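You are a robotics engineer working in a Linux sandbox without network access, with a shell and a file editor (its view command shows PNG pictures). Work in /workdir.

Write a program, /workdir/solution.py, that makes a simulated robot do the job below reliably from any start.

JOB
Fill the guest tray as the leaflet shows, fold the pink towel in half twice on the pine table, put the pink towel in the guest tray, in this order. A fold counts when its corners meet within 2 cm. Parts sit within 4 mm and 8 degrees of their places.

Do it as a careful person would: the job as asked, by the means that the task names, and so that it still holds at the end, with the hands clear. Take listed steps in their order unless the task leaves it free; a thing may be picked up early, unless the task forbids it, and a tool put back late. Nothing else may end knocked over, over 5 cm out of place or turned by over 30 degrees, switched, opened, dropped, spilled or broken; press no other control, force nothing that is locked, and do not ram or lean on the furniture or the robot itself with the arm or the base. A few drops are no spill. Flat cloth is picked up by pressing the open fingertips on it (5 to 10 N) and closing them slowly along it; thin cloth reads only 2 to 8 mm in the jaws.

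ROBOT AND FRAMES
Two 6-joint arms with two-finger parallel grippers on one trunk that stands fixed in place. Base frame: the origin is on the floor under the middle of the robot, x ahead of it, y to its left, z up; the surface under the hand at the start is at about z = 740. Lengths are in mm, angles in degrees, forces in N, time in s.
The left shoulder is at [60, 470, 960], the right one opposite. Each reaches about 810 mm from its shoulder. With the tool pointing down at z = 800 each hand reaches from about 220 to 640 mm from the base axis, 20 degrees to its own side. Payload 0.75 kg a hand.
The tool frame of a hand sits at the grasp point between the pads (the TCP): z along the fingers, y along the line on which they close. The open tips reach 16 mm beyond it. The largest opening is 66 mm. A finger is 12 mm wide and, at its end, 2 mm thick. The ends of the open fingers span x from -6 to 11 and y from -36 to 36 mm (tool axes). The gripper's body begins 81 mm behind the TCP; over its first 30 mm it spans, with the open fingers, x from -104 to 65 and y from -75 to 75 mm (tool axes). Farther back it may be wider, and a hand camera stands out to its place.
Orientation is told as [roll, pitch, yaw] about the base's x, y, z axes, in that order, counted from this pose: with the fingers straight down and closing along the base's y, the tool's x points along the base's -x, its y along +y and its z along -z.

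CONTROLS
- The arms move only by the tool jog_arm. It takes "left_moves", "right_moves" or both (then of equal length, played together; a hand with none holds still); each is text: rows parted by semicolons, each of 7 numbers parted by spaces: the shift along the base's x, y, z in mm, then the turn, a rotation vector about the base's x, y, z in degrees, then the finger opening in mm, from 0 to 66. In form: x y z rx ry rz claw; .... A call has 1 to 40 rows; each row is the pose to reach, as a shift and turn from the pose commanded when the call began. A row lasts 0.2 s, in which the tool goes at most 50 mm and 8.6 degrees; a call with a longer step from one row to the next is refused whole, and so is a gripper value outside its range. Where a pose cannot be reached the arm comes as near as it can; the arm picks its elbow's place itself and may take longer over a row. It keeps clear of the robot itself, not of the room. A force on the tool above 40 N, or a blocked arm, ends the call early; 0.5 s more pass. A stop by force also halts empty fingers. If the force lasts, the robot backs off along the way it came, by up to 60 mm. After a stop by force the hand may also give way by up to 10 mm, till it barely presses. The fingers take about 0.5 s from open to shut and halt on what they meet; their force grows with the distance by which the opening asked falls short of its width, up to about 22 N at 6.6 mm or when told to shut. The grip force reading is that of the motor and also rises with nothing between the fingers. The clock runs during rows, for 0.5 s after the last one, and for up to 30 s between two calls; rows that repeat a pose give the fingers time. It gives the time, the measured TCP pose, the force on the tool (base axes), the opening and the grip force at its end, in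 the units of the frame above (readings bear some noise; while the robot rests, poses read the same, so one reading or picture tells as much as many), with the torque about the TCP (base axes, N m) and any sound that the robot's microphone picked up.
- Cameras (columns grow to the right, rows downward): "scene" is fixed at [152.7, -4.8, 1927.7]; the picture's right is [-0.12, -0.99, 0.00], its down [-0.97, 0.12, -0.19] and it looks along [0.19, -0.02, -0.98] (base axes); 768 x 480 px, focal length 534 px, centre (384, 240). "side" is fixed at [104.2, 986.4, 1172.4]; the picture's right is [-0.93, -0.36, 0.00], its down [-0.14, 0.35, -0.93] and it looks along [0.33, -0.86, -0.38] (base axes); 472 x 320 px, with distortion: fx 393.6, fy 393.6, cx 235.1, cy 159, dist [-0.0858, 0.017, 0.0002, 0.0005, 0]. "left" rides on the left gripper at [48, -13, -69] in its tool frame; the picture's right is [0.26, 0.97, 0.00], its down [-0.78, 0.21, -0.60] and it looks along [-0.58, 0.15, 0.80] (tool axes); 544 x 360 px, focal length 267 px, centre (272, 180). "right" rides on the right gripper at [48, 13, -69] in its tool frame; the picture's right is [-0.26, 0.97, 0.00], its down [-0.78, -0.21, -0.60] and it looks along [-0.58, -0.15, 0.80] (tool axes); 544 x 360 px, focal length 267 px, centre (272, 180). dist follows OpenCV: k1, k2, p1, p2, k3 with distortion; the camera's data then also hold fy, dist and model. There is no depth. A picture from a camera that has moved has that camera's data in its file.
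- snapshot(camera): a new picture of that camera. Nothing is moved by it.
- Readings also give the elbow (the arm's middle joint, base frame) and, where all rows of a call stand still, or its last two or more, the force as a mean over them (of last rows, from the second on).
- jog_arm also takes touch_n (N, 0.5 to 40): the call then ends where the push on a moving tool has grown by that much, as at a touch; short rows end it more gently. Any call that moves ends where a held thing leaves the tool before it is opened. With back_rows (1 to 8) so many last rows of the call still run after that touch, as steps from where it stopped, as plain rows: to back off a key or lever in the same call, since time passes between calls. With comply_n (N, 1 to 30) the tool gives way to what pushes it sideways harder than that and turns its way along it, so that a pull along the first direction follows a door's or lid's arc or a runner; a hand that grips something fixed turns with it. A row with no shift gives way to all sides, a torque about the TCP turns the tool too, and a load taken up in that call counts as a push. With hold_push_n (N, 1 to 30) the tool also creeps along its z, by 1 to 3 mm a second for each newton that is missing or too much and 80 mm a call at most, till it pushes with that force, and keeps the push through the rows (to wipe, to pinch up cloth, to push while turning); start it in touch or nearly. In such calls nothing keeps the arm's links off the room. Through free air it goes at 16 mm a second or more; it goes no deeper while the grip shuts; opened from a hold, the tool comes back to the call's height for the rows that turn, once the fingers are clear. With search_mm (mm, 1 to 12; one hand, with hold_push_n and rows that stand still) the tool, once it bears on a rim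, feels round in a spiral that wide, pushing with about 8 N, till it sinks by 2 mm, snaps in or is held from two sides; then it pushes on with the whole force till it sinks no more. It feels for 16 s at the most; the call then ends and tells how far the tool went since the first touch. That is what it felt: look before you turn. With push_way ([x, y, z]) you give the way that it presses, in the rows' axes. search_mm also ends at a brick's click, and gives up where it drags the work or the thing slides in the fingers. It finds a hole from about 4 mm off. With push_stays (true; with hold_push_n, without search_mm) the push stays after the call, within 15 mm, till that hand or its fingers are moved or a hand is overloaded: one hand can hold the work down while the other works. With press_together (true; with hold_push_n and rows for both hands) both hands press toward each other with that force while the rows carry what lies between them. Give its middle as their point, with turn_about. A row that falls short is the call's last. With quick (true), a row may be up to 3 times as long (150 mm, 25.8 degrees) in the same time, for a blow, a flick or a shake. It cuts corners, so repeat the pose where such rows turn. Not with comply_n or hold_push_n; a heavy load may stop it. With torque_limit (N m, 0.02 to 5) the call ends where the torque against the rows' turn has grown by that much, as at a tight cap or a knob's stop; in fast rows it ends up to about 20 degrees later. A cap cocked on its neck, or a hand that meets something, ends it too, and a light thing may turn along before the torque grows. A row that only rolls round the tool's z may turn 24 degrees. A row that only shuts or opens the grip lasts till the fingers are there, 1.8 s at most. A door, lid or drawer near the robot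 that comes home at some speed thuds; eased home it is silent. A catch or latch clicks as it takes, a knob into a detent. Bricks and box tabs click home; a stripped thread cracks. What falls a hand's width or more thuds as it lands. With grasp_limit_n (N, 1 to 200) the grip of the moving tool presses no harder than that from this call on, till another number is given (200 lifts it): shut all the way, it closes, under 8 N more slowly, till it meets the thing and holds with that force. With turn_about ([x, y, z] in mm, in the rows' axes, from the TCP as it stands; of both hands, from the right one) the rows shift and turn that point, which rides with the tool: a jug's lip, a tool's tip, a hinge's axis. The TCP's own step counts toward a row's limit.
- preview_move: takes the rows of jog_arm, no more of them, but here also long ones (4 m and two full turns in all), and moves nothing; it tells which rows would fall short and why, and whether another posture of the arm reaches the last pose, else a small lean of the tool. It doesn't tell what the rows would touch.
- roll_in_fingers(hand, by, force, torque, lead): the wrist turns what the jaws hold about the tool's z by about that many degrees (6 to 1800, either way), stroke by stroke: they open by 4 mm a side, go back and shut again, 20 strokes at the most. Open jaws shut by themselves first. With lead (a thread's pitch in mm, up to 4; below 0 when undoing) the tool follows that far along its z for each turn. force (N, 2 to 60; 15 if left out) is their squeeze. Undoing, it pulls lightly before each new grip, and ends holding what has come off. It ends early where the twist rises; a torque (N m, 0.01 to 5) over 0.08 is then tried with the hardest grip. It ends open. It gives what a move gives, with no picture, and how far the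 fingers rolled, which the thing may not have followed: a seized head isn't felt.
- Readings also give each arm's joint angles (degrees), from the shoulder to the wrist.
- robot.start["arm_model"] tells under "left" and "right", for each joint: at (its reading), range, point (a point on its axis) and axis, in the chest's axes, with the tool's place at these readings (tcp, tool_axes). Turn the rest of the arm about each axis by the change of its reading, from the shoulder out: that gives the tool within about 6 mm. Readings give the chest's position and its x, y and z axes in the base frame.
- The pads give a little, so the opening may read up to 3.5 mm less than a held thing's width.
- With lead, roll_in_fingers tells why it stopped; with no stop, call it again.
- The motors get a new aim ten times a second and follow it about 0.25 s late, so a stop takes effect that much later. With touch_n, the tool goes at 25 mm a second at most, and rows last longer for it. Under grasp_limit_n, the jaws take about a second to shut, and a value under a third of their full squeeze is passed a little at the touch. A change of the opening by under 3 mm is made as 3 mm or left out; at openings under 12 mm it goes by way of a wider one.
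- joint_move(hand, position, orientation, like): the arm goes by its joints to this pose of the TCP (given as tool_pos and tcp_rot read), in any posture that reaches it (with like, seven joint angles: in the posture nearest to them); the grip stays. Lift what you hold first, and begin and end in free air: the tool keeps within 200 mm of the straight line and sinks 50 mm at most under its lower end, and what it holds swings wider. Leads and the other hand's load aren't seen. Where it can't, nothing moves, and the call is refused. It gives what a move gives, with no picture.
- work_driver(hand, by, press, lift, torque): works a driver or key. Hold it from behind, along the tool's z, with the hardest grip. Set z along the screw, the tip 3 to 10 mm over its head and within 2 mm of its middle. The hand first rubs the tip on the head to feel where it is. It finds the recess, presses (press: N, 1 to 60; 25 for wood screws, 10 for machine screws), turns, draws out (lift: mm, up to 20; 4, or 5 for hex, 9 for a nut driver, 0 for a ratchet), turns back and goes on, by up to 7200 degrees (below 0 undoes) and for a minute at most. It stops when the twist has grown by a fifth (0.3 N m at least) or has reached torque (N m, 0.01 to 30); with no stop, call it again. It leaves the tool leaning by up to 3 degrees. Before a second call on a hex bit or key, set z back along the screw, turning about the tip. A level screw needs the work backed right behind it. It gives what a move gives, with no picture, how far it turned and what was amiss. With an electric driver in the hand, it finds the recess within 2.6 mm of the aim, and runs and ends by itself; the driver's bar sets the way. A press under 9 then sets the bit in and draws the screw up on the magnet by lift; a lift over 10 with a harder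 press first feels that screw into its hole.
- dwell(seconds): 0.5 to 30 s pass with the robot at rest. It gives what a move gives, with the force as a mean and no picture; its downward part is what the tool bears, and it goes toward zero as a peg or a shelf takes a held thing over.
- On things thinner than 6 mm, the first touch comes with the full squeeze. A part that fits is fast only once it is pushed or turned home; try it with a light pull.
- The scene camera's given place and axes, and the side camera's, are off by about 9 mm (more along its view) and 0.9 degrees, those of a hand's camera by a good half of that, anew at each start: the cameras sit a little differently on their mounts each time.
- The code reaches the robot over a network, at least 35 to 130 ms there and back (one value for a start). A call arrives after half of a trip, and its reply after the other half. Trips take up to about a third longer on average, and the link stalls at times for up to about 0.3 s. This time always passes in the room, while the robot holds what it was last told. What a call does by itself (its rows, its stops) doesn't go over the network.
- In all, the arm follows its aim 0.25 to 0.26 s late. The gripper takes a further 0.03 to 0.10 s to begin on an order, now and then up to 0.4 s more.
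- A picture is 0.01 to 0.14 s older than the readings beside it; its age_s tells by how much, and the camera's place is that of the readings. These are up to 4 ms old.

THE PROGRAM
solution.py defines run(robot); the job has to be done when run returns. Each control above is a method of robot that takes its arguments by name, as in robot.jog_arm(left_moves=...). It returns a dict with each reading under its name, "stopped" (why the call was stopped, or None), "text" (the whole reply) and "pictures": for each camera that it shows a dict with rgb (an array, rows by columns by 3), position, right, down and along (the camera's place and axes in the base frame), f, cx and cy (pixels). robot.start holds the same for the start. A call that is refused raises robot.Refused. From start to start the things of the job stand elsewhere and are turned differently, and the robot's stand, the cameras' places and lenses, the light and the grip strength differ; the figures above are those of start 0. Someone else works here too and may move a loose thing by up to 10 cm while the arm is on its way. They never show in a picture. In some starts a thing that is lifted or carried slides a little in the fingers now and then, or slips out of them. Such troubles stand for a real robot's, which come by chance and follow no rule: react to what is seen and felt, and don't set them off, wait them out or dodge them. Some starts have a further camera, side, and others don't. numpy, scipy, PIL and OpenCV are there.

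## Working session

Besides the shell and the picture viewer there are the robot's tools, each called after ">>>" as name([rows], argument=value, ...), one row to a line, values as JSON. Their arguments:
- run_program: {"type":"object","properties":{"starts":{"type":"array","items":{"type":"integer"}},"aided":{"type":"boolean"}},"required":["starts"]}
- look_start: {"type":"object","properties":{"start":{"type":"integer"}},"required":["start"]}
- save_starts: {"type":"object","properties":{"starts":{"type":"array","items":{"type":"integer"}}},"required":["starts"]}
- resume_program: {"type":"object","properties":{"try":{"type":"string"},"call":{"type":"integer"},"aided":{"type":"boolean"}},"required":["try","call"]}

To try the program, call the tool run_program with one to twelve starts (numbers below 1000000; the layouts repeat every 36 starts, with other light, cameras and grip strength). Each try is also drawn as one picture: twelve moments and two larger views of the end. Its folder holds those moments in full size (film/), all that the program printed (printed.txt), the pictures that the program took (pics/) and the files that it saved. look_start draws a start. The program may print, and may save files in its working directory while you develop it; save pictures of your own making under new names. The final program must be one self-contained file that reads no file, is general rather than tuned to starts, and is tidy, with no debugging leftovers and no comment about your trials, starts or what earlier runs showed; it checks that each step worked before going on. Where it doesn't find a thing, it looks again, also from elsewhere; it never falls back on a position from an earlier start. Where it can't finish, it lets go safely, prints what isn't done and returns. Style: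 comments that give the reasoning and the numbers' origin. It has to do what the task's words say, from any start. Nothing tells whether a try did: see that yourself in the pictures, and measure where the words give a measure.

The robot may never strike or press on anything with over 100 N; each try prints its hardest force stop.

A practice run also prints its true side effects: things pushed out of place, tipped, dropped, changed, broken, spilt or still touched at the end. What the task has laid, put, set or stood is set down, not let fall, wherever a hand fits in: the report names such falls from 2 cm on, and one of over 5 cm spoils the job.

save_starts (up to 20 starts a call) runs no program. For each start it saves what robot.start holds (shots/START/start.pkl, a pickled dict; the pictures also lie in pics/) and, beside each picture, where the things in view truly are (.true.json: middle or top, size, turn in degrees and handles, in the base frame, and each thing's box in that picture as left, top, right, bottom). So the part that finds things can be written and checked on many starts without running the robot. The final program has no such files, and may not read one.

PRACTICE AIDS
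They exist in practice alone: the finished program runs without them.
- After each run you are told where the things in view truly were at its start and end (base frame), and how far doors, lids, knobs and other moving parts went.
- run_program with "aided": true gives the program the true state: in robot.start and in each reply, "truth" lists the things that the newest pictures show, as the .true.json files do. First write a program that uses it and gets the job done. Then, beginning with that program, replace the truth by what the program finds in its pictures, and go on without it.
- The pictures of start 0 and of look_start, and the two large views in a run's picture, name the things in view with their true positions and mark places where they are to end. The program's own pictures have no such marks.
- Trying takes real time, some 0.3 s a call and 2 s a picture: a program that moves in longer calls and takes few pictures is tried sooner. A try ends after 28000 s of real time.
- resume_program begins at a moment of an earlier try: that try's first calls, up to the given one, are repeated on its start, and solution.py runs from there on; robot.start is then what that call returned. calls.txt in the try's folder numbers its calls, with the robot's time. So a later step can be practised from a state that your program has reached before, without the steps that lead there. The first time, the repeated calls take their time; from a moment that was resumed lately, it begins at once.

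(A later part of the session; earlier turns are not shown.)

```bash
cd /workdir; cat src/10_motion.py src/20_shapes.py; sed -n 275,292p src/70_towel.py
```

```text
import contextlib
import copy
import itertools

import cv2
import numpy as np
from scipy import ndimage, optimize
from scipy.spatial import ConvexHull
from scipy.spatial.transform import Rotation

TABLE_Z = 740.0
UP = np.array([0.0, 0.0, 1.0])


class Failed(Exception):
    """A step that did not work out; the message says which."""


# --------------------------------------------------------------------------
# Geometry and kinematics
# --------------------------------------------------------------------------

DOWN = np.diag([-1.0, 1.0, -1.0])    # tool axes at roll = pitch = yaw = 0
# Link sizes, read off robot.start["arm_model"].
UPPER_ARM = np.array([60.0, 0.0, 300.0])
FOREARM = 300.0
WRIST_TO_TCP = 199.7
TIP = 16.0                           # the fingertips reach this far past the TCP
OPEN = 66.0


def unit(v):
    v = np.asarray(v, float)
    return v / (np.linalg.norm(v, axis=-1, keepdims=True) + 1e-12)


def norm(v):
    return float(np.linalg.norm(v))


def wrap(angle, period=360.0):
    return (angle + period / 2) % period - period / 2


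def heading(v):
    return float(np.degrees(np.arctan2(v[1], v[0])))


def toward(angle):
    a = np.radians(angle)
    return np.array([np.cos(a), np.sin(a), 0.0])


def at_height(p, z):
    return np.array([p[0], p[1], z], float)


def rot_z(angle):
    c, s = np.cos(np.radians(angle)), np.sin(np.radians(angle))
    return np.array([[c, -s, 0], [s, c, 0], [0, 0, 1]])


def rot_y(angle):
    c, s = np.cos(np.radians(angle)), np.sin(np.radians(angle))
    return np.array([[c, 0, s], [0, 1, 0], [-s, 0, c]])


def rot_vec(v):
    return cv2.Rodrigues(np.radians(np.asarray(v, float)))[0]


def turn_between(a, b):
    """Rotation vector in degrees, base axes, that takes axes a to axes b."""
    return Rotation.from_matrix(b @ a.T).as_rotvec(degrees=True)


def tool_axes(yaw, tilt=0.0, spin=0.0):
    """Fingers lean by tilt toward the heading yaw. Without spin they close
    level, across that heading, and the hand's camera looks along it."""
    return rot_z(yaw) @ rot_y(-tilt) @ rot_z(spin) @ DOWN


class Hand:
    """One arm: its kinematics, what has been learnt about its errors, and
    its latest readings."""

    def __init__(self, name, start):
        self.name = name
        self.side = 1 if name == "left" else -1
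        self.shoulder = (np.array(start["arm_model"][name]["point"][1])
                         + start["chest position"])
        self.zero = np.zeros(6)          # true joint angles minus read ones
        self.shift = np.zeros(3)         # the shoulder's true place minus the told one
        self.lag_bias = np.zeros((2, 6))
        self.forward = np.ones(6, int)   # the way that each joint last went
        self.extra = np.zeros(6)         # the lag that lag_band did not foresee, last time in free air
        self.opening = OPEN              # as commanded
        self.read(start)
        self.command = self.q            # the joint angles of the commanded pose
        self.in_step = False             # whether that is known exactly

    def read(self, reply):
        axes = Rotation.from_euler("xyz", reply[self.name + "_tcp_rot"], degrees=True).as_matrix() @ DOWN
        rough = np.delete(reply[self.name + "_joint angles"], 2)
        # The tool's pose is told more finely than the joints, except with the arm straight.
        fine = self.joints(reply[self.name + "_tool_pos"] + self.shift, axes, rough)
        self.q = fine if fine is not None and np.abs(fine - rough).max() < 1 else rough
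        self.width = reply[self.name + "_width"]
        self.force = np.array(reply[self.name + "_contact_force"])

    def chain(self, q):
        """Elbow, wrist, TCP and tool axes at the joint angles q."""
        axes = rot_z(-self.side * q[0]) @ rot_y(q[1])
        elbow = self.shoulder + axes @ UPPER_ARM
        axes = axes @ rot_y(q[2])
        wrist = elbow + FOREARM * axes[:, 2]
        axes = axes @ rot_z(-self.side * q[3]) @ rot_y(q[4]) @ rot_z(-self.side * q[5])
        return elbow, wrist, wrist + WRIST_TO_TCP * axes[:, 2], axes

    def tool(self, q):
        return self.chain(q)[2:]

    def joints(self, p, axes, like=None):
        """Joint angles for a tool pose, elbow up, or None beyond the reach."""
        w = np.asarray(p) - WRIST_TO_TCP * axes[:, 2] - self.shoulder
        d, upper = norm(w), norm(UPPER_ARM)
        if not 60 < d < upper + FOREARM:
            return None
        aim = np.degrees(np.arctan2(norm(w[:2]), w[2]))
        lift = aim - np.degrees(np.arccos((upper ** 2 + d * d - FOREARM ** 2) / (2 * upper * d))
                                + np.arctan2(UPPER_ARM[0], UPPER_ARM[2]))
        fore = aim + np.degrees(np.arccos((FOREARM ** 2 + d * d - upper ** 2) / (2 * FOREARM * d)))
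        m = (rot_z(heading(w)) @ rot_y(fore)).T @ axes
        roll, pitch = heading(m[:, 2]), np.degrees(np.arccos(np.clip(m[2, 2], -1, 1)))
        spin = heading(((rot_z(roll) @ rot_y(pitch)).T @ m)[:, 0])
        s = -self.side
        q = np.array([s * heading(w), lift, fore - lift, s * roll, pitch, s * spin])
        if like is not None and abs(wrap(q[3] - like[3])) > 90:
            q[3:] = wrap(q[3] + 180), -q[4], wrap(q[5] + 180)    # the mirrored wrist
        return q

    def can_reach(self, p, axes):
        """Within the joint ranges of arm_model by a margin, and off the
        straight elbow and straight wrist, where small moves need large turns."""
        q = self.joints(p, axes)
        if q is None:
            return False
        q = q - self.zero
        return bool(-45 < q[1] < 66 and 42 < q[2] < 160 and abs(q[3]) < 100
                    and 10 < q[4] < 120 and abs(q[5]) < 168)

    def can_pass(self, p, axes):
        """Whether rows may lead through this pose. Near a straight wrist the arm would flip over."""
        q = self.joints(p, axes)
        return q is None or bool(q[2] < 165 and abs(q[3]) < 110 and q[4] > 9)

    def leaned(self, p, axes):
        """These tool axes, leant away from the shoulder no more than it takes
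        to bring p within reach. The wrist then comes up to 200 mm nearer."""
        outward = unit(np.asarray(p) - self.shoulder)
        pivot = unit(np.cross(axes[:, 2], outward))
        for angle in np.arange(0, np.degrees(np.arccos(np.clip(axes[:, 2] @ outward, -1, 1))) + 1):
            leant = rot_vec(angle * pivot) @ axes
            q = self.joints(p, leant)
            if q is not None and q[1] - self.zero[1] < 67.5 and q[2] > 39:
                return leant
        raise Failed("the %s hand cannot reach %s" % (self.name, np.round(p)))

    def pose(self):
        """Where the TCP truly is, and the tool's axes."""
        return self.tool(self.q + self.zero)

    @property
    def place(self):
        return self.pose()[0]

    @property
    def axes(self):
        return self.pose()[1]

    def bearing(self, p):
        return heading(np.asarray(p)[:2] - self.shoulder[:2])

    def between(self, a, b, t):
        """A fraction t of the way from pose a to pose b. The tool turns the
        way round that keeps the wrist off its stop, which lies straight back."""
        first, last = (wrap(heading(axes[:, 1]) - 90 - self.bearing(p)) + self.bearing(p) for p, axes in (a[:2], b[:2]))
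        rest = turn_between(rot_z(last - first) @ a[1], b[1])
        return a[0] + t * (b[0] - a[0]), rot_vec(t * rest) @ rot_z(t * (last - first)) @ a[1]

    def lag_band(self, q):
        """Command minus angle at which each joint slides backward (row 0) and
        forward (row 1). Measured by stepping the joints to and fro; the
        shoulder's share grows with the lever of the arm's weight."""
        elbow, wrist = self.chain(q)[:2]
        lever = norm((elbow - self.shoulder)[:2]) + norm((wrist - self.shoulder)[:2])
        return self.lag_bias + [[-0.17, -0.5 - 0.0033 * lever, -0.6, -0.17, -0.33, -0.12],
                                [0.17, 0.3 - 0.00103 * lever, 0.18, 0.17, 0.02, 0.2]]


def blend(a, b, t):
    """The pose a fraction t of the straight way from pose a to pose b."""
    return a[0] + t * (np.asarray(b[0]) - a[0]), rot_vec(t * turn_between(a[1], b[1])) @ a[1]


def rows_needed(a, b, step, turn=7.0):
    return max(1, int(np.ceil(max(norm(np.asarray(b[0]) - a[0]) / step, norm(turn_between(a[1], b[1])) / turn))))


class Rig:
    """Moves the hands through true poses and takes pictures."""

    def __init__(self, robot):
        self.robot = robot
        self.left, self.right = Hand("left", robot.start), Hand("right", robot.start)
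        self.hands = (self.left, self.right)
        self.stopped, self.short = None, False

    def order(self, control, **arguments):
        try:
            reply = control(**arguments)
        except self.robot.Refused as refusal:
            raise Failed(str(refusal)) from None
        for hand in self.hands:
            hand.read(reply)
        self.stopped = reply["stopped"]
        self.short = "hand out of reach" in reply["text"]    # which ends the call for both hands
        self.time = reply["time"]

    def jump(self, hand, p, axes):
        """Go by the joints to a pose in free air. Unlike the rows, this order
        is absolute, so afterwards the commanded pose is known exactly."""
        command = hand.joints(p, hand.leaned(p, axes)) - hand.zero
        p, axes = hand.tool(command)
        angles = Rotation.from_matrix(axes @ DOWN).as_euler("xyz", degrees=True)
        self.order(self.robot.joint_move, hand=hand.name, position=(p - hand.shift).tolist(),
                   orientation=angles.tolist(), like=np.insert(command, 2, 0).tolist())
        hand.command, hand.in_step, hand.extra = command, not self.stopped, np.zeros(6)

    def play(self, paths, free=True, **options):
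        """Run each hand through its list of poses, one pose a row; a third
        entry in a pose sets the opening. Every joint is commanded ahead of
        its aim by the lag at which it begins to slide, since the dead band
        would otherwise cost up to 25 mm at the tool. `free` says that nothing
        is touched, so that the lag at the end can be learnt from."""
        commands, ends, each = {}, {}, np.arange(6)
        for hand, path in paths.items():
            q, last = hand.q, hand.place
            commands[hand] = [(*hand.tool(hand.command), hand.opening)]
            for pose in path:
                aim = hand.joints(pose[0], hand.leaned(pose[0], pose[1]), q + hand.zero) - hand.zero
                # Turning back costs more in accuracy than a quarter of a degree is worth.
                goes = np.abs(aim - q) > np.where((aim > q) == hand.forward, 0.1, 0.25)
                hand.forward, q = np.where(goes, aim > q, hand.forward), np.where(goes, aim, q)
                hand.extra, last = hand.extra * np.exp(-norm(pose[0] - last) / 200), pose[0]
                command = aim + hand.lag_band(aim)[hand.forward, each] + hand.extra
                commands[hand].append((*hand.tool(command), pose[2] if len(pose) > 2 else commands[hand][-1][2]))
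            ends[hand] = (command, np.abs(aim - hand.q) > 1)
        self.send(commands, options)
        for hand, (command, moved) in ends.items():
            hand.command = command
            if self.stopped:
                # The command was cut short and has been set to where the tool is.
                hand.command, hand.in_step = hand.q, False
            elif self.short or options.get("hold_push_n"):
                # The robot has changed the command, to keep clear of itself or to keep up the push.
                hand.command, hand.in_step = hand.q + hand.lag_band(hand.q)[hand.forward, each], False
            elif free:
                unforeseen = command - hand.q - hand.lag_band(hand.q)[hand.forward, each]
                if hand.in_step:
                    learnt = 0.2 * moved * np.clip(unforeseen, -0.6, 0.6)
                    hand.lag_bias[hand.forward, each] += learnt
                else:    # most likely the command was not what it was taken for
                    learnt = 0.7 * moved * unforeseen
                    hand.command = command - learnt
                hand.extra = np.clip(unforeseen - learnt, -1.5, 1.5)

    def send(self, commands, options):
        """Send lists of commanded poses, each beginning with the present one."""
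        fine = {hand: poses[:1] for hand, poses in commands.items()}
        stretch = 3 if options.get("quick") else 1
        for k in range(1, len(next(iter(commands.values())))):
            # A row may go 50 mm and 8.6 degrees at most.
            n = max(rows_needed(c[k - 1], c[k], 49 * stretch, 8.4 * stretch) for c in commands.values())
            for hand, c in commands.items():
                fine[hand] += [(*blend(c[k - 1], c[k], i / n), c[k][2]) for i in range(1, n + 1)]
        for first in range(0, len(next(iter(fine.values()))) - 1, 40):
            rows = {}
            for hand, poses in fine.items():
                p0, axes0, _ = poses[first]
                part = poses[first + 1:first + 41]
                rows[hand.name + "_moves"] = "; ".join(
                    " ".join("%.3f" % v for v in (*(p - p0), *turn_between(axes0, axes), opening))
                    for p, axes, opening in part)
                hand.opening = part[-1][2]
            self.order(self.robot.jog_arm, **rows, **options)
            if self.stopped:
                return

    def move(self, goals, step=35.0, free=True, **options):
        """Move in straight lines through each hand's list of poses, the hands
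        in step, by about `step` mm a row, easing into the last pose."""
        paths = {hand: [] for hand in goals}
        last = {hand: hand.pose() for hand in goals}
        legs = len(next(iter(goals.values())))
        for k in range(legs):
            n = max(rows_needed(last[hand], poses[k], step) for hand, poses in goals.items())
            parts = np.arange(1, n + 1) / n
            if k == legs - 1 and max(norm(poses[k][0] - last[hand][0]) for hand, poses in goals.items()) > 12 * n:
                parts = np.insert(parts, n - 1, 1 - 0.3 / n)
            for hand, poses in goals.items():
                paths[hand] += [blend(last[hand], poses[k], t) + tuple(poses[k][2:]) for t in parts]
                last[hand] = poses[k]
        self.play(paths, free, **options)

    def expect(self, goals):
        """Make sure that the last move ran to its end and got there."""
        if self.stopped:
            raise Failed(self.stopped)
        for hand, pose in goals.items():
            if norm(hand.place - pose[0]) > 25:
                raise Failed("the %s hand fell short of its aim" % hand.name)

    def approach(self, hand, pose):
        """Come down onto a pose from 16 mm above and a little aside, so that
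        the shoulder's joints and the elbow all arrive in a definite direction."""
        wrist = pose[0] - WRIST_TO_TCP * pose[1][:, 2] - hand.shoulder
        aside = rot_z(heading(wrist)) @ [4.5 if wrist[2] > 0 else -4.5, 4, 0]
        self.play({hand: [(pose[0] + height * UP + share * aside, pose[1])
                          for height, share in ((14, 1), (16, 1), (9, 0.5), (3, 0), (0, 0))]})

    def settle(self, hand, pose, within=1.0, tries=3):
        """Approach a pose again until the hand is no further off than `within`,
        or twice that in height; returns how far off it is. A joint that turns back
        for a small step misses by up to 5 mm, but the same approach repeats to 0.7 mm."""
        for left in range(tries, -1, -1):
            off = norm((hand.place - pose[0]) * [1, 1, 0.5])
            if off <= within or not left:
                return off
            self.approach(hand, pose)

    def grip(self, openings, rows=1, relax=False, **options):
        """Change the openings evenly over some rows. The arms keep their push or,
        to relax, give it up. The gripper leaves out steps of under 3 mm."""
        commands, ends = {}, {}
        for hand, opening in openings.items():
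            ends[hand] = hand.q + hand.lag_band(hand.q).mean(0) if relax else hand.command
            first = np.clip(hand.width if opening > hand.opening else hand.opening, 0, OPEN)
            commands[hand] = [(*hand.tool(hand.command), hand.opening)] + [(*hand.tool(ends[hand]), hand.opening)] * relax
            commands[hand] += [(*hand.tool(ends[hand]), w) for w in np.linspace(first, opening, rows + 1)[1:]]
        self.send(commands, options)
        for hand, command in ends.items():
            hand.command, hand.in_step = (hand.q, False) if self.stopped else (command, hand.in_step)


# --------------------------------------------------------------------------
# The things' shapes, in mm, each about the middle of its foot
# --------------------------------------------------------------------------

def ring(z, half_x, half_y=None, corner=None):
    """Points round a level circle, or round a rectangle with rounded corners."""
    half_y = half_x if half_y is None else half_y
    corner = half_x if corner is None else corner
    a = np.radians(np.arange(5.625, 360, 11.25))
    return np.stack([np.sign(np.cos(a)) * (half_x - corner) + corner * np.cos(a),
                     np.sign(np.sin(a)) * (half_y - corner) + corner * np.sin(a), np.full(len(a), z)], 1)


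class Piece:
    """A convex piece of a thing, whose outline shows as an edge of `colour`.
    The points `cut` close it where the thing goes on, so no edge is sought there."""

    def __init__(self, colour, points, cut=()):
        self.colour = colour
        self.points = np.vstack([*points, *cut])
        self.cut = np.arange(len(self.points)) >= sum(map(len, points))

    def beyond(self, normal, level):
        """What is left of it beyond a plane, or None."""
        depth = self.points @ normal - level
        if depth.min() >= 0 or depth.max() <= 0:
            return self if depth.min() >= 0 else None
        kept, lost = depth > 0, depth <= 0
        t = (depth[kept, None] / (depth[kept, None] - depth[lost]))[..., None]
        crossings = (self.points[kept, None] * (1 - t) + self.points[lost] * t).reshape(-1, 3)
        return Piece(self.colour, [self.points[kept & ~self.cut]], [self.points[kept & self.cut], crossings])


def bottle(colour):
    # The white label hides the colour below z = 38.
    return [Piece(colour, [ring(56, 15), ring(64, 10.5)], [ring(38, 15)]),
            Piece(colour, [ring(78, 10.5), ring(79, 9.7)], [ring(64, 10.5)])]


def finger_section(side, width, back):
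    """The corners of a finger's cross-section so far back from its tip, in
    tool axes. It is a wedge; the slopes come from its outline at five openings."""
    return np.array([[x, side * (width / 2 + y), TIP - back]
                     for x in (-2.5 - 0.365 * back, 7.5 + 0.193 * back) for y in (0.1 * back, 1.6 + 0.447 * back)])


def finger_pair(width):
    return [Piece("dark", [finger_section(side, width, 0)], [finger_section(side, width, 30)]) for side in (-1, 1)]


# The tray's pockets: middle, then half sizes and corner radius. They are cut into a board at z = 12.
BOARD_Z, POCKET_Z, TRAY_HEIGHT = 12.0, 5.0, 24.0
TRAY_HALF = np.array([140.0, 146.0])
POCKETS = {"soap dish": ((-78.0, -95.9), (44.4, 30.1, 0.5)), "tumbler": ((89.8, -95.9), (28.5,)),
           "guest shampoo": ((11.9, -117.5), (16.5,)), "guest lotion": ((11.9, -74.4), (16.5,))}
# The two compartments inside the walls: the middle of each one's floor, and its half sizes.
BOARD = (np.array([0.0, -95.5, BOARD_Z]), np.array([131.5, 42.0]))
TOWEL_BAY = (np.array([0.0, 47.0, POCKET_Z]), np.array([133.0, 92.0]))

SHAPES = {
    "guest tray": [Piece("dark", [ring(z, *TRAY_HALF, 0.5) for z in (0, TRAY_HEIGHT)])]
    + [Piece("dark", [ring(BOARD_Z, *size) + [*middle, 0]]) for middle, size in POCKETS.values()],
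    "soap dish": [Piece("white", [ring(20, 42.5, 28, 8.6), ring(19, 43, 28.5, 9.1)], [ring(10, 42.5, 28, 8.6)])],
    "guest soap": [Piece("yellow", [ring(z, 33 - k, 20 - k, 6 - k) for z, k in ((0, 4), (1.2, 1.2), (4, 0), (20, 0), (22.8, 1.2), (24, 4))])],
    # The tumbler's lower wall mirrors the wood and is no use.
    "tumbler": [Piece("teal", [ring(87.5, 28)], [ring(65, 27.5)])],
    "guest shampoo": bottle("orange"),
    "guest lotion": bottle("purple"),
}
# Each thing as one convex solid that stands on z = 0.
SOLIDS = {name: np.vstack([piece.points for piece in pieces] + [pieces[0].points * [1, 1, 0]])
          for name, pieces in SHAPES.items()}
    def lay_out(self, axes, span, *legs):
        """Let the towel hang between the hands, just clear of the table, then sweep it away from the
        robot and go on through these (x, height). At 325 mm/s the lower edge trails; slowly, it tucks under."""
        if tips(self.rig.left)[2] < TABLE_Z + 200:
            self.haul_pair(axes, (410, 200, span - 20))
        self.haul_pair(axes, (340, 335, span - 15), (260, 330, span), (255, 290, span))
        self.rig.robot.dwell(seconds=1)
        self.swing_pair(axes, *((x, height, span) for x, height in ((320, 245), (385, 200), (440, 165), (475, 142), (495, 130))))
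        self.haul_pair(axes, *((x, height, span) for x, height in legs))

    def lay_triangles(self, span):
        """Laid down by its diagonal, the towel is two triangles, one partly on the other. Returns
        the upper one's apex, and the hand whose corner shares a short edge with that."""
        rig, (left, right) = self.rig, self.rig.hands
        axes = {left: tool_axes(0, 5), right: tool_axes(0, 20)}
        for slack in (90, 200):
            # Slack and a shake let both triangles drop; taut, they would stay rolled up.
            self.haul_pair(axes, (420, 250, span - 110), (410, 380 + slack / 3, span - slack))
```

```bash
cd /workdir; ls -d runs/078*; grep -v "^   fit\|^LOOK" runs/078_start109/log.txt | head -60; echo ------; grep -v "^   fit\|^LOOK" runs/078_start112/log.txt | head -80
```

```text
runs/078_start100
runs/078_start103
runs/078_start106
runs/078_start109
runs/078_start112
runs/078_start115
runs/078_start118
runs/078_start121
runs/078_start124
runs/078_start127
runs/078_start130
runs/078_start133
PLAN soap dish left tilt 16 w 56 spot [308.  32. 740.] 
FAILED the soap dish is not where it was
PLAN soap dish left tilt 8 w 56 spot [316.  76. 740.] 
FAILED the soap dish is not where it was
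PLAN soap dish left tilt 8 w 56 spot [316.  76. 740.] 
FAILED the soap dish is not where it was
PLAN soap dish left tilt 16 w 56 spot [316.  72. 740.] 
FAILED the soap dish is not where it was
PLAN soap dish left tilt 16 w 56 spot [316.  72. 740.] 
FAILED the soap dish is not where it was
PLAN soap dish left tilt 16 w 56 spot [308.  32. 740.] 
FAILED the soap dish is not where it was
PLAN soap dish left tilt 16 w 56 spot [308.  32. 740.] 
FAILED the soap dish is not where it was
PLAN soap dish left tilt 16 w 56 spot [308.  32. 740.] 
FAILED the soap dish is not where it was
PLAN soap dish left tilt 16 w 56 spot [308.  32. 740.] 
FAILED the soap dish is not where it was
PLAN soap dish left tilt 16 w 56 spot [308.  32. 740.] 
FAILED the soap dish is not where it was
PLAN soap dish left tilt 16 w 56 spot [308.  32. 740.] 
FAILED the soap dish is not where it was
PLAN soap dish left tilt 16 w 56 spot [308.  32. 740.] 
FAILED the soap dish is not where it was
FAILED the soap dish is not in its place: the soap dish is not where it was
------
PLAN soap dish left tilt 0 w 56 spot [264. -40. 740.] 
   hold 55.2 [ 1.4 -0.2  0.2] [ 0.2 -0.1  0. ]
   hold 55.2 [ 0.  -0.1 -0. ] [-0.1  0.  -0. ]
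PLAN soap dish right tilt 0 w 56 spot None 
   hold 55.2 [ 0.5 -0.2  0.1] [-0.3 -0.4 -0.4]
   hold 55.2 [0. 0. 0.] [ 0. -0.  0.]
   hold 55.2 [ 0. -0.  0.] [0. 0. 0.]
   above [ 0.1  0.7 10.5]
   first 7.6488767389588475
   hold 55.2 [ 0.  0. -0.] [-0.  0.  0.]
   down [ 0.4  1.1 -0.6] 0.0
   released [ 0.6  1.2 -0.5]
PLAN guest soap left tilt 0 w 40 spot [256. -32. 740.] 
   hold 39.2 [ 1.6 -0.1 -0.4] [0.  1.  0.1]
   hold 39.2 [ 0.  -0.  -0.1] [-0.   0.1 -0. ]
PLAN guest soap right tilt 0 w 40 spot None 
   hold 39.2 [ 0.7 -0.1  0.3] [0.1 0.5 0. ]
STOP stopped in row 1 (right hand): the held thing left the tool; the commanded pose is now the measured one
FAILED the guest soap has slipped
FAILED no way was found to take it to the tray
FAILED no way was found to take it to the tray
FAILED no way was found to take it to the tray
FAILED no way was found to take it to the tray
FAILED no way was found to take it to the tray
FAILED no way was found to take it to the tray
FAILED no way was found to take it to the tray
FAILED no way was found to take it to the tray
FAILED no way was found to take it to the tray
FAILED no way was found to take it to the tray
FAILED the guest soap is not in its place: no way was found to take it to the tray
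```

```bash
cd /workdir; cat src/30_vision.py
```

```text
# --------------------------------------------------------------------------
# Pictures
# --------------------------------------------------------------------------

def ramp(v, low, high):
    return np.clip((v - low) / (high - low), 0, 1)


def grown(mask, px):
    return cv2.dilate(mask.astype(np.uint8), cv2.getStructuringElement(cv2.MORPH_ELLIPSE, (2 * px + 1,) * 2)) > 0


def blobs(mask, least=1):
    """The mask's connected parts of at least so many pixels, largest first."""
    count, labels, stats, _ = cv2.connectedComponentsWithStats(mask.astype(np.uint8))
    areas = stats[1:, cv2.CC_STAT_AREA]
    return [labels == k + 1 for k in np.argsort(-areas)[:25] if areas[k] >= least]


def sample(image, uv):
    return ndimage.map_coordinates(image, [uv[..., 1], uv[..., 0]], order=1, mode="nearest")


def compose(a, b):
    """The pose b, given in the frame a, in the frame that a is given in."""
    return a[0] + a[1] @ b[0], a[1] @ b[1]


def relative(a, b):
    """The pose b as seen from the pose a."""
    return a[1].T @ (b[0] - a[0]), a[1].T @ b[1]


def inverse(a):
    return -a[1].T @ a[0], a[1].T


def raised(pose, by):
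    return pose[0] + by * UP, pose[1]


def given_pose(picture):
    axes = np.array([picture["right"], picture["down"], picture["along"]], float).T
    return np.array(picture["position"], float), Rotation.from_matrix(axes).as_matrix()


class Body:
    """A camera or a thing. Its pose is kept in the base frame or, while it
    has a holder, in that hand's tool frame."""

    def __init__(self, name, pose=None, holder=None):
        self.name, self.local, self.holder = name, pose, holder
        self.pieces = SHAPES.get(name)
        self.solid = SOLIDS.get(name)
        self.handled = self.dropped = False

    def nudged(self, d):
        return self.local[0] + d[:3], rot_vec(d[3:]) @ self.local[1]

    def pose(self):
        return compose(self.holder.pose(), self.local) if self.holder else self.local

    @property
    def place(self):
        return self.pose()[0]

    @property
    def yaw(self):
        return heading(self.pose()[1][:, 0])

    @property
    def upright(self):
        return self.pose()[1][2, 2] > 0.7

    def corners(self):
        """The points of its solid, in the base frame."""
        p, axes = self.pose()
        return self.solid @ axes.T + p


class View:
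    """One picture. Colours are taken as log ratios and counted from the
    wood's, which cancels the camera's cast, the light and the shadows."""

    def __init__(self, picture, camera):
        self.camera, self.hand = camera, camera.holder
        self.f = picture["f"]
        self.centre = np.array([picture["cx"], picture["cy"]]) - 0.5
        self.q = self.hand and self.hand.q
        self.rgb = picture["rgb"]
        r, g, b = self.planes = cv2.split(cv2.GaussianBlur(self.rgb.astype(np.float32), (0, 0), 0.6) + 8)
        tones = np.stack([np.log(r / g), np.log(b / g), np.log((r + g + b) / 3)])
        self.size = np.array(r.shape[::-1])
        if camera.wood is None:
            camera.wood = self.wood_tones(tones)
        self.red, self.blue, self.light = tones - camera.wood[:, None, None]
        self.maps = {}

    def wood_tones(self, tones):
        """The commonest warm, light colour on the table ahead of the robot."""
        uv = np.stack(np.meshgrid(*map(np.arange, self.size)), -1)
        ground = self.hit(uv, TABLE_Z)
        ahead = (np.abs(ground[..., 0] - 580) < 300) & (np.abs(ground[..., 1]) < 550)
        warm = ahead & (tones[0] - tones[1] > 0.2) & (tones[1] < -0.1)
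        return np.median(tones[:, warm & (tones[2] > np.median(tones[2, warm]) - 0.2)], axis=1)

    def likeness(self, colour):
        """How much each pixel has of a colour, mostly from 0 to 1. The limits
        lie between the clusters that the things form in (red, blue, light)."""
        if colour not in self.maps:
            red, blue, light = self.red, self.blue, self.light
            self.maps[colour] = np.float32({
                "dark": lambda: -1.5 * np.exp(light),
                "brown": lambda: ramp(light, -0.3, -0.6) * ramp(red, -0.1, 0.0) * ramp(blue, 0.6, 0.45),
                "white": lambda: ramp(blue - red, 0.05, 0.45) * ramp(red, 0.06, -0.04) * ramp(red, -0.55, -0.35)
                * ramp(light, -0.9, -0.55),
                "yellow": lambda: ramp(blue, -0.05, -0.35) * ramp(red + 0.15 * blue, 0.08, -0.02),
                "orange": lambda: ramp(red - blue, 0.1, 0.5) * ramp(red, -0.04, 0.04) * ramp(blue, 0.05, -0.05)
                * ramp(light, -1.5, -1.0),
                "teal": lambda: ramp(red, -0.2, -0.7) * ramp(blue, 0.0, 0.2),
                "purple": lambda: ramp(blue - 0.7 * np.abs(red - 0.08), 0.3, 0.7),
                "pink": lambda: ramp(blue, 0.05, 0.3) * ramp(red, -0.05, 0.07) * ramp(blue - 0.7 * red, 0.62, 0.5)
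                * ramp(light + 2 * blue + red, 0.15, 0.5),
                "robot": lambda: (light < -0.7) & (red < 0.03) & (red > -0.45) & (blue > 0.1) & (blue < 0.6),
                "wood": lambda: (np.abs(red) < 0.12) & (np.abs(blue - 0.02) < 0.16) & (light > -0.7),
            }[colour]())
        return self.maps[colour]

    def sharpen(self, uv, normals):
        """A likeness puts an edge up to 2 px toward its darker side. This is the
        way from there, along the normal, to where the plain colours change."""
        line, way = np.arange(-2, 2.01, 0.5), np.zeros(len(uv))
        for _ in range(3):
            at = uv[:, None] + (way[:, None] + line)[..., None] * normals[:, None]
            change = np.diff(np.stack([sample(plane, at) for plane in self.planes], -1), axis=1)
            weight = np.maximum(np.einsum("ijk,ik->ij", change, change.sum(1)), 1e-3) ** 2
            way = np.clip(way + weight @ (line[1:] - 0.25) / weight.sum(1), -2, 2)
        return way

    def carrier(self, d=0.0):
        return self.hand.tool(self.q + self.hand.zero + d) if self.hand else (np.zeros(3), np.eye(3))

    def pose(self):
        return compose(self.carrier(), self.camera.local)

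    def pixels(self, points):
        """Where points given in the camera's own frame appear."""
        return points[..., :2] / np.maximum(points[..., 2:], 1.0) * self.f + self.centre

    def project(self, points):
        eye, axes = self.pose()
        return self.pixels((np.asarray(points) - eye) @ axes)

    def hit(self, uv, z):
        """Where the rays through these pixels come down to the height z."""
        eye, axes = self.pose()
        flat = (np.asarray(uv, float) - self.centre) / self.f
        rays = np.concatenate([flat, np.ones_like(flat[..., :1])], -1) @ axes.T
        return eye + rays * (z - eye[2]) / np.minimum(rays[..., 2:], -1e-3)

    def within(self, uv, margin=3):
        return ((uv > margin) & (uv < self.size - 1 - margin)).all(-1)

    def shows(self, thing):
        """Whether a thing's colour fills the place where it is believed to be."""
        p, axes = thing.pose()
        uv = self.project(np.vstack([piece.points for piece in thing.pieces]) @ axes.T + p)
        inside = cv2.fillConvexPoly(np.zeros(self.size[::-1], np.uint8), cv2.convexHull(np.int32(uv.round())), 1) > 0
        return inside.any() and self.likeness(thing.pieces[0].colour)[inside].mean() > 0.35

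    def outline(self, pieces, pose):
        """Points along the outlines of a thing at this pose in the camera's
        frame: in the thing's frame, with their outward normals in the picture."""
        hulls, points, normals = [], [], []
        for piece in pieces:
            piece = piece.beyond(pose[1][2], 8 - pose[0][2])
            if piece is None:
                continue
            uv = self.pixels(piece.points @ pose[1].T + pose[0])
            order = cv2.convexHull(uv.astype(np.float32), returnPoints=False)[:, 0]
            hulls.append(uv[order].astype(np.float32))
            a, b = order, np.roll(order, -1)
            keep = ~(piece.cut[a] & piece.cut[b])
            a, b = a[keep], b[keep]
            lengths = np.linalg.norm(uv[b] - uv[a], axis=1)
            ends = np.cumsum(lengths)
            along = np.arange(0.5, lengths.sum() - 0.1, np.clip(lengths.sum() / 70, 1.5, 7))
            k = np.searchsorted(ends, along)
            t = (1 - (ends[k] - along) / lengths[k])[:, None]
            near, far = (piece.points[end[k]] @ pose[1][2:].T + pose[0][2] for end in (a, b))
            t = t * near / (t * near + (1 - t) * far)    # evenly spaced in the picture
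            points.append(piece.points[a[k]] * (1 - t) + piece.points[b[k]] * t)
            normals.append(unit(uv[b[k]] - uv[a[k]])[:, ::-1] * [1, -1])
        if not points:
            return np.zeros((0, 3)), np.zeros((0, 2))
        points, normals = np.vstack(points), np.vstack(normals)
        if len(pieces) == len(POCKETS) + 1:
            # The tray's walls hide the edges of its pockets from a low eye.
            eye = -pose[1].T @ pose[0]
            rim = points + (eye - points) * (TRAY_HEIGHT - BOARD_Z) / (eye[2] - BOARD_Z)
            shown = (np.abs(points[:, 2] - BOARD_Z) > 0.01) | (np.abs(rim - BOARD[0])[:, :2] < BOARD[1]).all(1)
        else:
            outside = self.pixels(points @ pose[1].T + pose[0]) + normals
            shown = np.array([all(cv2.pointPolygonTest(hull, tuple(p), False) < 0 for hull in hulls)
                              for p in outside], bool)
        return points[shown], normals[shown]


# --------------------------------------------------------------------------
# What the robot believes: its own errors and the things' poses
# --------------------------------------------------------------------------

# Spreads (three shifts in mm, three turns in degrees) of a thing that has just been found or put down.
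STANDING = (60, 60, 0.3, 0.2, 0.2, 15)
# The share of each joint's error that changes with the posture, in degrees, and the way it takes to change.
SAG, SAG_WAY = 0.15, 200.0
SHIFT = (7, 7, 4, 0, 0, 0)


class World:
    """A Kalman filter over the joints' offsets, the cameras' mounts and the
    things' poses. Each outline that is fitted to a picture improves them all,
    so the arms' errors of several degrees are learnt as the work goes on."""

    def __init__(self, rig):
        self.rig = rig
        start = rig.robot.start["pictures"]
        self.cameras = {"scene": Body("scene", given_pose(start["scene"]))}
        self.told_mounts = {hand: relative(hand.tool(hand.q), given_pose(start[hand.name])) for hand in rig.hands}
        self.cameras.update({hand.name: Body(hand.name, mount, hand) for hand, mount in self.told_mounts.items()})
        self.things = {name: Body(name) for name in SHAPES}
        self.fingers = {hand: Body("fingers", (np.zeros(3), np.eye(3)), hand) for hand in rig.hands}
        blocks = [*self.cameras.values(), *self.things.values(), *self.fingers.values(),
                  *itertools.product(rig.hands, ("offset", "sag", "shift")), "swell"]
        self.block = {key: slice(6 * k, 6 * k + 6) for k, key in enumerate(blocks)}
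        self.cov = np.zeros((6 * len(blocks),) * 2)
        # The errors' sizes are those that the robot's description gives.
        for camera in self.cameras.values():
            camera.wood = None
            self.doubt(camera, (6, 4, 7, 0.4, 0.4, 0.4) if camera.holder else (9, 9, 16, 0.8, 0.8, 0.8))
        for hand in rig.hands:
            self.doubt((hand, "offset"), (0.6, 0.6, 0.8, 2, 2, 2))
            self.doubt((hand, "sag"), (SAG,) * 6)
            self.doubt((hand, "shift"), SHIFT)
        self.sag = {hand: np.zeros(6) for hand in rig.hands}
        self.last_seen_from = {hand: hand.place for hand in rig.hands}
        self.heap = np.zeros(GROUND.shape[:2], bool)     # where the towel may lie under a thing

    def doubt(self, key, spread):
        """Forget what was known about a block, but for its mean."""
        k = self.block[key]
        self.cov[k], self.cov[:, k] = 0, 0
        self.cov[k, k] = np.diag(np.square(spread))

    def loosen(self, things, spread):
        """Allow for some things having been nudged as one."""
        together = np.zeros((len(self.cov), 6))
        for thing in things:
            together[self.block[thing]] = np.eye(6)
            together[self.block[thing]][:3, 3:] = np.radians(np.cross(np.eye(3), thing.place - things[0].place)).T
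        self.cov += together @ np.diag(np.square(spread)) @ together.T

    def look(self, name):
        return self.take_in(name, self.rig.robot.snapshot(camera=name)["pictures"][name])

    def take_in(self, name, picture):
        hand = self.cameras[name].holder
        if hand:
            # The camera's pose is told more finely, and later, than the tool's.
            p, axes = compose(given_pose(picture), inverse(self.told_mounts[hand]))
            q = hand.joints(p + hand.shift, axes, hand.q)
            if q is not None and np.abs(q - hand.q).max() < 1:
                hand.q = q
        view = View(picture, self.cameras[name])
        if hand:
            place = view.carrier()[0]
            kept = 0.98 * np.exp(-norm(place - self.last_seen_from[hand]) / SAG_WAY)
            self.last_seen_from[hand] = place
            k = self.block[hand, "sag"]
            self.cov[k] *= kept
            self.cov[:, k] *= kept
            self.cov[k, k] += (1 - kept ** 2) * SAG ** 2 * np.eye(6)
            hand.zero = hand.zero - (1 - kept) * self.sag[hand]
            self.sag[hand] = kept * self.sag[hand]
            self.fingers[hand].pieces = finger_pair(hand.width)
        return view

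    def seen_pose(self, view, thing, d=None):
        """A thing's pose in the camera's frame, with the belief changed by d."""
        d = np.zeros(len(self.cov)) if d is None else d
        eye, pose = view.camera.nudged(d[self.block[view.camera]]), thing.nudged(d[self.block[thing]])
        if thing.holder is not view.hand:
            if view.hand:
                offset, sag, shift = (d[self.block[view.hand, kind]] for kind in ("offset", "sag", "shift"))
                eye = compose(view.carrier(offset + sag), eye)
                eye = eye[0] + shift[:3], eye[1]
            if thing.holder:
                pose = compose(thing.holder.pose(), pose)
        return relative(eye, pose)

    def hidden(self, view, thing):
        """The pixels where the robot or another thing may cover this one."""
        cover = np.zeros(view.size[::-1], np.uint8)
        if thing.name != "fingers":
            cover |= cv2.morphologyEx(np.uint8(view.likeness("robot")), cv2.MORPH_OPEN, np.ones((3, 3)))
        if thing.name == "guest tray":
            cover |= view.likeness("pink") > 0.5
        depth = norm(self.seen_pose(view, thing)[0])
        for other in [*self.things.values(), self.fingers.get(view.hand)]:
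            if other is None or other is thing or other.local is None or other.name == "guest tray":
                continue
            p, axes = self.seen_pose(view, other)
            if thing.name == "guest tray" or other.holder or norm(p) < depth:
                for points in [piece.points for piece in other.pieces] if other.solid is None else [other.solid]:
                    seen = points @ axes.T + p
                    if seen[:, 2].min() > 8:
                        cv2.fillConvexPoly(cover, cv2.convexHull(np.int32(view.pixels(seen).round())), 1)
        return grown(cover, 4 if view.hand else 2)

    def match(self, view, thing, span, hidden=None):
        """Slide the thing's outline over the picture by up to `span` pixels.
        Returns the best contrast across it, and that shift."""
        pose = self.seen_pose(view, thing)
        points, normals = view.outline(thing.pieces, pose)
        uv = view.pixels(points @ pose[1].T + pose[0])
        shown = view.within(uv)
        if hidden is not None:
            shown &= sample(np.float32(hidden), uv) < 0.5
        if shown.sum() < 10:
            return 0.0, np.zeros(2)
        uv, normals = uv[shown], normals[shown]
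        image, best = view.likeness(thing.pieces[0].colour), np.zeros(2)
        for step, reach in ((max(1.0, span / 12), span), (0.5, max(1.0, span / 12))):
            line = np.arange(-reach, reach + 0.01, step)
            shifts = best + np.stack(np.meshgrid(line, line), -1).reshape(-1, 2)
            at, across = uv + shifts[:, None], normals * max(1.5, step)
            scores = np.clip(sample(image, at - across) - sample(image, at + across), -0.5, 0.7).mean(1)
            best = shifts[scores.argmax()]
        return scores.max(), best

    def fit(self, view, thing, share=0.55, least=0.2):
        """Fit the thing's outline to the picture's edges. The belief is updated
        only if edges lie along `share` of what is not hidden and `least` of
        the whole, and the change is plausible. Returns whether it was."""
        # Blur and the colour's limits shift a whole outline in or out, so its size tells little.
        self.doubt("swell", (0.5, 0, 0, 0, 0, 0))
        keys = ["swell", view.camera, thing] + [key for key in self.block if isinstance(key, tuple) and key[0] is view.hand]
        free = np.concatenate([np.arange(len(self.cov))[self.block[key]] for key in keys])
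        free = free[np.diag(self.cov)[free] > 0]
        prior = self.cov[np.ix_(free, free)]
        image, hidden = view.likeness(thing.pieces[0].colour), self.hidden(view, thing)
        d = np.zeros(len(self.cov))
        for round_, reach in enumerate((7, 5, 4, 3, 2.5, 2.5)):
            pose = self.seen_pose(view, thing, d)
            points, normals = view.outline(thing.pieces, pose)
            seen = points @ pose[1].T + pose[0]
            uv = view.pixels(seen) + d[free[0]] * normals
            shown, whole = view.within(uv), len(uv)
            if shown.sum() < 12:
                return False
            points, normals, seen, uv = points[shown], normals[shown], seen[shown], uv[shown]
            slopes = [np.ones(len(uv))]
            for k in free[1:]:
                p, axes = self.seen_pose(view, thing, d + 0.01 * (np.arange(len(d)) == k))
                slopes.append(((view.pixels(points @ axes.T + p) - view.pixels(seen)) * normals).sum(1) / 0.01)
            slopes = np.array(slopes).T
            shift = np.zeros(2)
            if round_ == 0:
                spread = np.sqrt(np.einsum("ij,jk,ik->i", slopes, prior, slopes).max())
                shift = self.match(view, thing, np.clip(3 * spread, 3, 48 if view.hand else 10), hidden)[1]
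            offsets, found = nearest_edges(image, uv + shift, normals, reach if view.hand else 0.6 * reach)
            if view.hand:    # in the scene's coarse picture, shadows lie too close to the edges
                offsets += view.sharpen(uv + shift + offsets[:, None] * normals, normals)
            offsets += normals @ shift
            column, row = np.clip(uv + shift, 0, view.size - 1).round().astype(int).T
            shown = ~hidden[row, column] & view.within(uv + shift)
            found &= shown
            if found.sum() < 12:
                return False
            # An edge is good to 0.4 px and a shape to 0.2 mm; neighbours err alike, so 20 count at most.
            noise = np.hypot(0.4, 0.2 * view.f / seen[:, 2])
            misfit = offsets - normals @ shift
            for _ in range(3):
                weights = found / (1 + (misfit / (noise * reach / 2)) ** 2) / noise ** 2 / max(1, found.sum() / 20)
                information = slopes.T @ (weights[:, None] * slopes)
                step = np.linalg.solve(information + np.linalg.inv(prior),
                                       slopes.T @ (weights * (offsets + slopes @ d[free])))
                misfit = offsets - slopes @ (step - d[free])
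            d[free] = step
        good = found & (np.abs(misfit) < 2.5 * noise)
        pull = np.linalg.solve(prior, d[free])
        self.last = dict(uv=uv, normals=normals, offsets=offsets, good=good, shown=shown, chi=pull @ d[free], misfit=misfit, points=points, swell=d[free[0]])
        if good.sum() < max(12, share * shown.sum(), min(least * whole, 45)) or pull @ d[free] > 45:
            return False
        link = self.cov[:, free].copy()
        self.cov -= link @ np.linalg.solve(np.eye(len(free)) + information @ prior, information) @ link.T
        self.cov = (self.cov + self.cov.T) / 2
        self.correct(link @ pull)
        return True

    def correct(self, d):
        for key, k in self.block.items():
            if isinstance(key, tuple):
                hand, kind = key
                if kind == "shift":
                    hand.shift, hand.shoulder = hand.shift + d[k][:3], hand.shoulder + d[k][:3]
                else:
                    hand.zero = hand.zero + d[k]
                if kind == "sag":
                    self.sag[hand] = self.sag[hand] + d[k]
            elif isinstance(key, Body) and key.local is not None:
                key.local = key.nudged(d[k])

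    def find_fingers(self, view):
        """The first fit of the fingers, which tells where their camera sits.
        It may be 20 mm off along its view, which makes them a quarter larger."""
        camera, fingers = view.camera, self.fingers[view.hand]
        p, axes = camera.local
        trials = []
        for depth in range(-21, 22, 3):
            camera.local = (p + depth * axes[:, 2], axes)
            for span in (48, 8):
                score, shift = self.match(view, fingers, span)
                # A shift in the picture is mostly one of the camera across its view.
                away = (TIP * UP - camera.local[0]) @ axes[:, 2]
                camera.local = (camera.local[0] - axes[:, :2] @ shift * away / view.f, axes)
            trials.append((score, camera.local))
        camera.local = max(trials, key=lambda trial: trial[0])[1]
        if self.fit(view, fingers, 0.75):
            return True
        camera.local = (p, axes)
        return False

    def footing(self, place, dropped=False):
        """The height at which a thing would stand here, and the spread of its pose."""
        tray = self.things["guest tray"]
        if tray.local is not None and (np.abs(relative(tray.local, (place, DOWN))[0][:2]) < TRAY_HALF).all():
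            return TABLE_Z + 8, (60, 60, 4, 3, 3, 15)
        if dropped and self.heap[cells(place)]:
            return TABLE_Z + 20, (60, 60, 15, 12, 12, 15)
        return TABLE_Z, STANDING

    def find(self, view, thing, near=None):
        """Look for a thing anywhere on the table, or within 160 mm of `near`:
        try its outline at each patch of its colour. Returns whether it is there."""
        tray = thing.name == "guest tray"
        top = thing.solid[:, 2].max()
        # Of the turns that look alike, the one nearest to the last is kept, since a grasp may be planned on it.
        last = 0 if thing.local is None or not thing.upright else thing.yaw
        if top < 30:
            stances = [rot_z(yaw) for yaw in (range(-45, 46, 3) if tray else last + np.arange(-90, 90, 10))]
        else:    # a round thing that has been in a hand may have toppled
            stances = [rot_z(last)] + [rot_z(yaw) @ rot_y(90) for yaw in range(0, 360 * thing.handled, 12)]
        before, trials = (thing.local, thing.holder, self.cov.copy()), []
        thing.holder = None
        for blob in blobs(view.likeness("brown" if tray else thing.pieces[0].colour) > 0.5, 15):
            middle = np.argwhere(blob).mean(0)[::-1]
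            z, spread = (TABLE_Z, STANDING) if tray else self.footing(view.hit(middle, TABLE_Z + 0.8 * top), thing.dropped)
            place = at_height(view.hit(middle, z + 0.8 * top), z)
            if not (150 < place[0] < 900 and abs(place[1]) < 800) or near is not None and norm(place - near) > 160:
                continue
            corners = view.project(np.vstack([piece.points for piece in thing.pieces]) + place)
            size = blob.sum() / cv2.contourArea(cv2.convexHull(np.float32(corners)))
            # The leaflet and the walls have white patches too, but no wood round them.
            around = grown(blob, 7) & ~grown(blob, 3) & ~(view.likeness("robot") > 0)
            wooden = np.max([view.likeness(colour) for colour in ("wood", "brown", "pink")], 0)[around].sum() > 0.5 * around.sum()
            if not 0.15 < size < 2.5 or near is None and not wooden:
                continue
            for axes in stances:
                head = 0.8 * top * axes[:, 2]
                height = z + head[2] - (thing.solid @ axes[2]).min()
                thing.local = (view.hit(middle, height) - head, axes)
                score, shift = self.match(view, thing, np.clip(0.5 * np.sqrt(blob.sum()), 4, 40))
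                trials.append((score * (1 if axes[2, 2] > 0.5 else 0.9), (view.hit(middle + shift, height) - head, axes), spread))
        for score, thing.local, spread in sorted(trials, key=lambda trial: -trial[0])[:2]:
            self.doubt(thing, spread)
            if score > 0.2 and self.fit(view, thing, least=0.45):
                return True
        thing.local, thing.holder, self.cov = before
        return False


def nearest_edges(image, uv, normals, reach):
    """Along each normal, the offset of the steepest fall within `reach`
    pixels, to a fraction of a pixel, and whether there is a clear one."""
    line = np.arange(-reach - 1, reach + 1.01, 0.5)
    profile = sample(image, uv[:, None] + line[:, None] * normals[:, None])
    fall, line = profile[:, :-3] - profile[:, 3:], (line[:-3] + line[3:]) / 2
    rows = np.arange(len(uv))
    k = np.clip((fall * np.exp(-0.5 * (line / reach) ** 2)).argmax(1), 1, len(line) - 2)
    for _ in range(2):
        k = np.clip(k + (fall[rows, k + 1] > fall[rows, k]) - (fall[rows, k - 1] > fall[rows, k]), 1, len(line) - 2)
    a, b, c = (fall[rows, k + i] for i in (-1, 0, 1))
    offsets = line[k] + 0.5 * np.clip((a - c) / (2 * np.minimum(a - 2 * b + c, -1e-6)), -1, 1)
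    return offsets, (b > 0.08) & (b >= a) & (b >= c)
```

```bash
cd /workdir; grep -n "" runs/078_start109/log.txt | sed -n 1,400p | grep -A14 -m2 "PLAN" | cut -c1-170; cat dev/lr.py
```

```text
44:PLAN soap dish left tilt 16 w 56 spot [308.  32. 740.] 
45:LOOK 12 left t=34.3 call 23
46:   fit soap dish True 61/61/61 chi 2.4 sd 0.19 err [-4.7  5.2 -0. ] yaw 0.0 tilt 0.1/0
47:LOOK 13 left t=36.0 call 25
48:FAILED the soap dish is not where it was
49:LOOK 14 scene t=39.0 call 27
50:   fit guest tray True 219/236/236 chi 0.1 sd 0.18 err [ 2.   1.9 -0. ] yaw 0.4 tilt 0.1/0
51:   fit guest soap True 63/63/63 chi 0.8 sd 0.37 err [-2.2  7.  -0.2] yaw 0.5 tilt 0.2/0
52:   fit tumbler True 40/41/43 chi 3.4 sd 0.22 err [ 0.1  3.7 -0. ] tilt 0.1/0
53:   fit guest shampoo False 11/26/26 chi 0.2 sd 0.54 
54:   fit guest shampoo False 12/28/28 chi 0.2 sd 0.40 
55:PLAN soap dish left tilt 8 w 56 spot [316.  76. 740.] 
56:LOOK 15 left t=44.2 call 29
57:   fit soap dish False 22/45/45 chi 0.0 sd 0.21 
58:FAILED the soap dish is not where it was
59:LOOK 16 scene t=47.1 call 31
60:   fit guest tray True 215/232/236 chi 0.0 sd 0.17 err [ 2.   1.8 -0. ] yaw 0.4 tilt 0.1/0
61:   fit guest soap True 63/63/63 chi 0.8 sd 0.38 err [-2.   6.8 -0.2] yaw 0.5 tilt 0.2/0
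62:   fit tumbler True 41/41/43 chi 3.4 sd 0.24 err [ 0.2  3.6 -0. ] tilt 0.1/0
63:   fit guest shampoo False 12/26/26 chi 0.2 sd 0.55 
64:   fit guest shampoo False 11/28/28 chi 0.4 sd 0.42 
65:PLAN soap dish left tilt 8 w 56 spot [316.  76. 740.] 
66:LOOK 17 left t=52.3 call 33
67:   fit soap dish False 26/41/41 chi 0.2 sd 0.25 
68:FAILED the soap dish is not where it was
69:LOOK 18 scene t=55.4 call 35
# lr.py cam scale cols RUNDIR...: pictures of a hand camera, upright -> view/a.png
import pickle,cv2,numpy as np,sys
ims=[];k=float(sys.argv[2]); c=int(sys.argv[3])
for d in sys.argv[4:]:
    R=[];f=open('/workdir/runs/%s/log.pkl'%(d if '_' in d else d+'_start29'),'rb')
    while True:
        try:R.append(pickle.load(f))
        except EOFError:break
    pick=[(n,r) for n,r in enumerate(R) if r['cam']=='left'][:1]+[(n,r) for n,r in enumerate(R) if r['cam']=='right'][-1:] if sys.argv[1]=='both' else [(n,r) for n,r in enumerate(R) if r['cam']==sys.argv[1]]
    ims+=[cv2.putText(cv2.resize(np.uint8(255*(r['pic']['rgb'][10:210,150:410][::-1,::-1]/255.)**.7),None,fx=k,fy=k,interpolation=cv2.INTER_CUBIC),d[:3]+':'+str(n),(2,14),0,.55,(0,0,255),2) for n,r in pick]
ims+=[ims[0]*0]*(-len(ims)%c)
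cv2.imwrite('/workdir/view/a.png',np.vstack([np.hstack(ims[k:k+c]) for k in range(0,len(ims),c)])[...,::-1])
```

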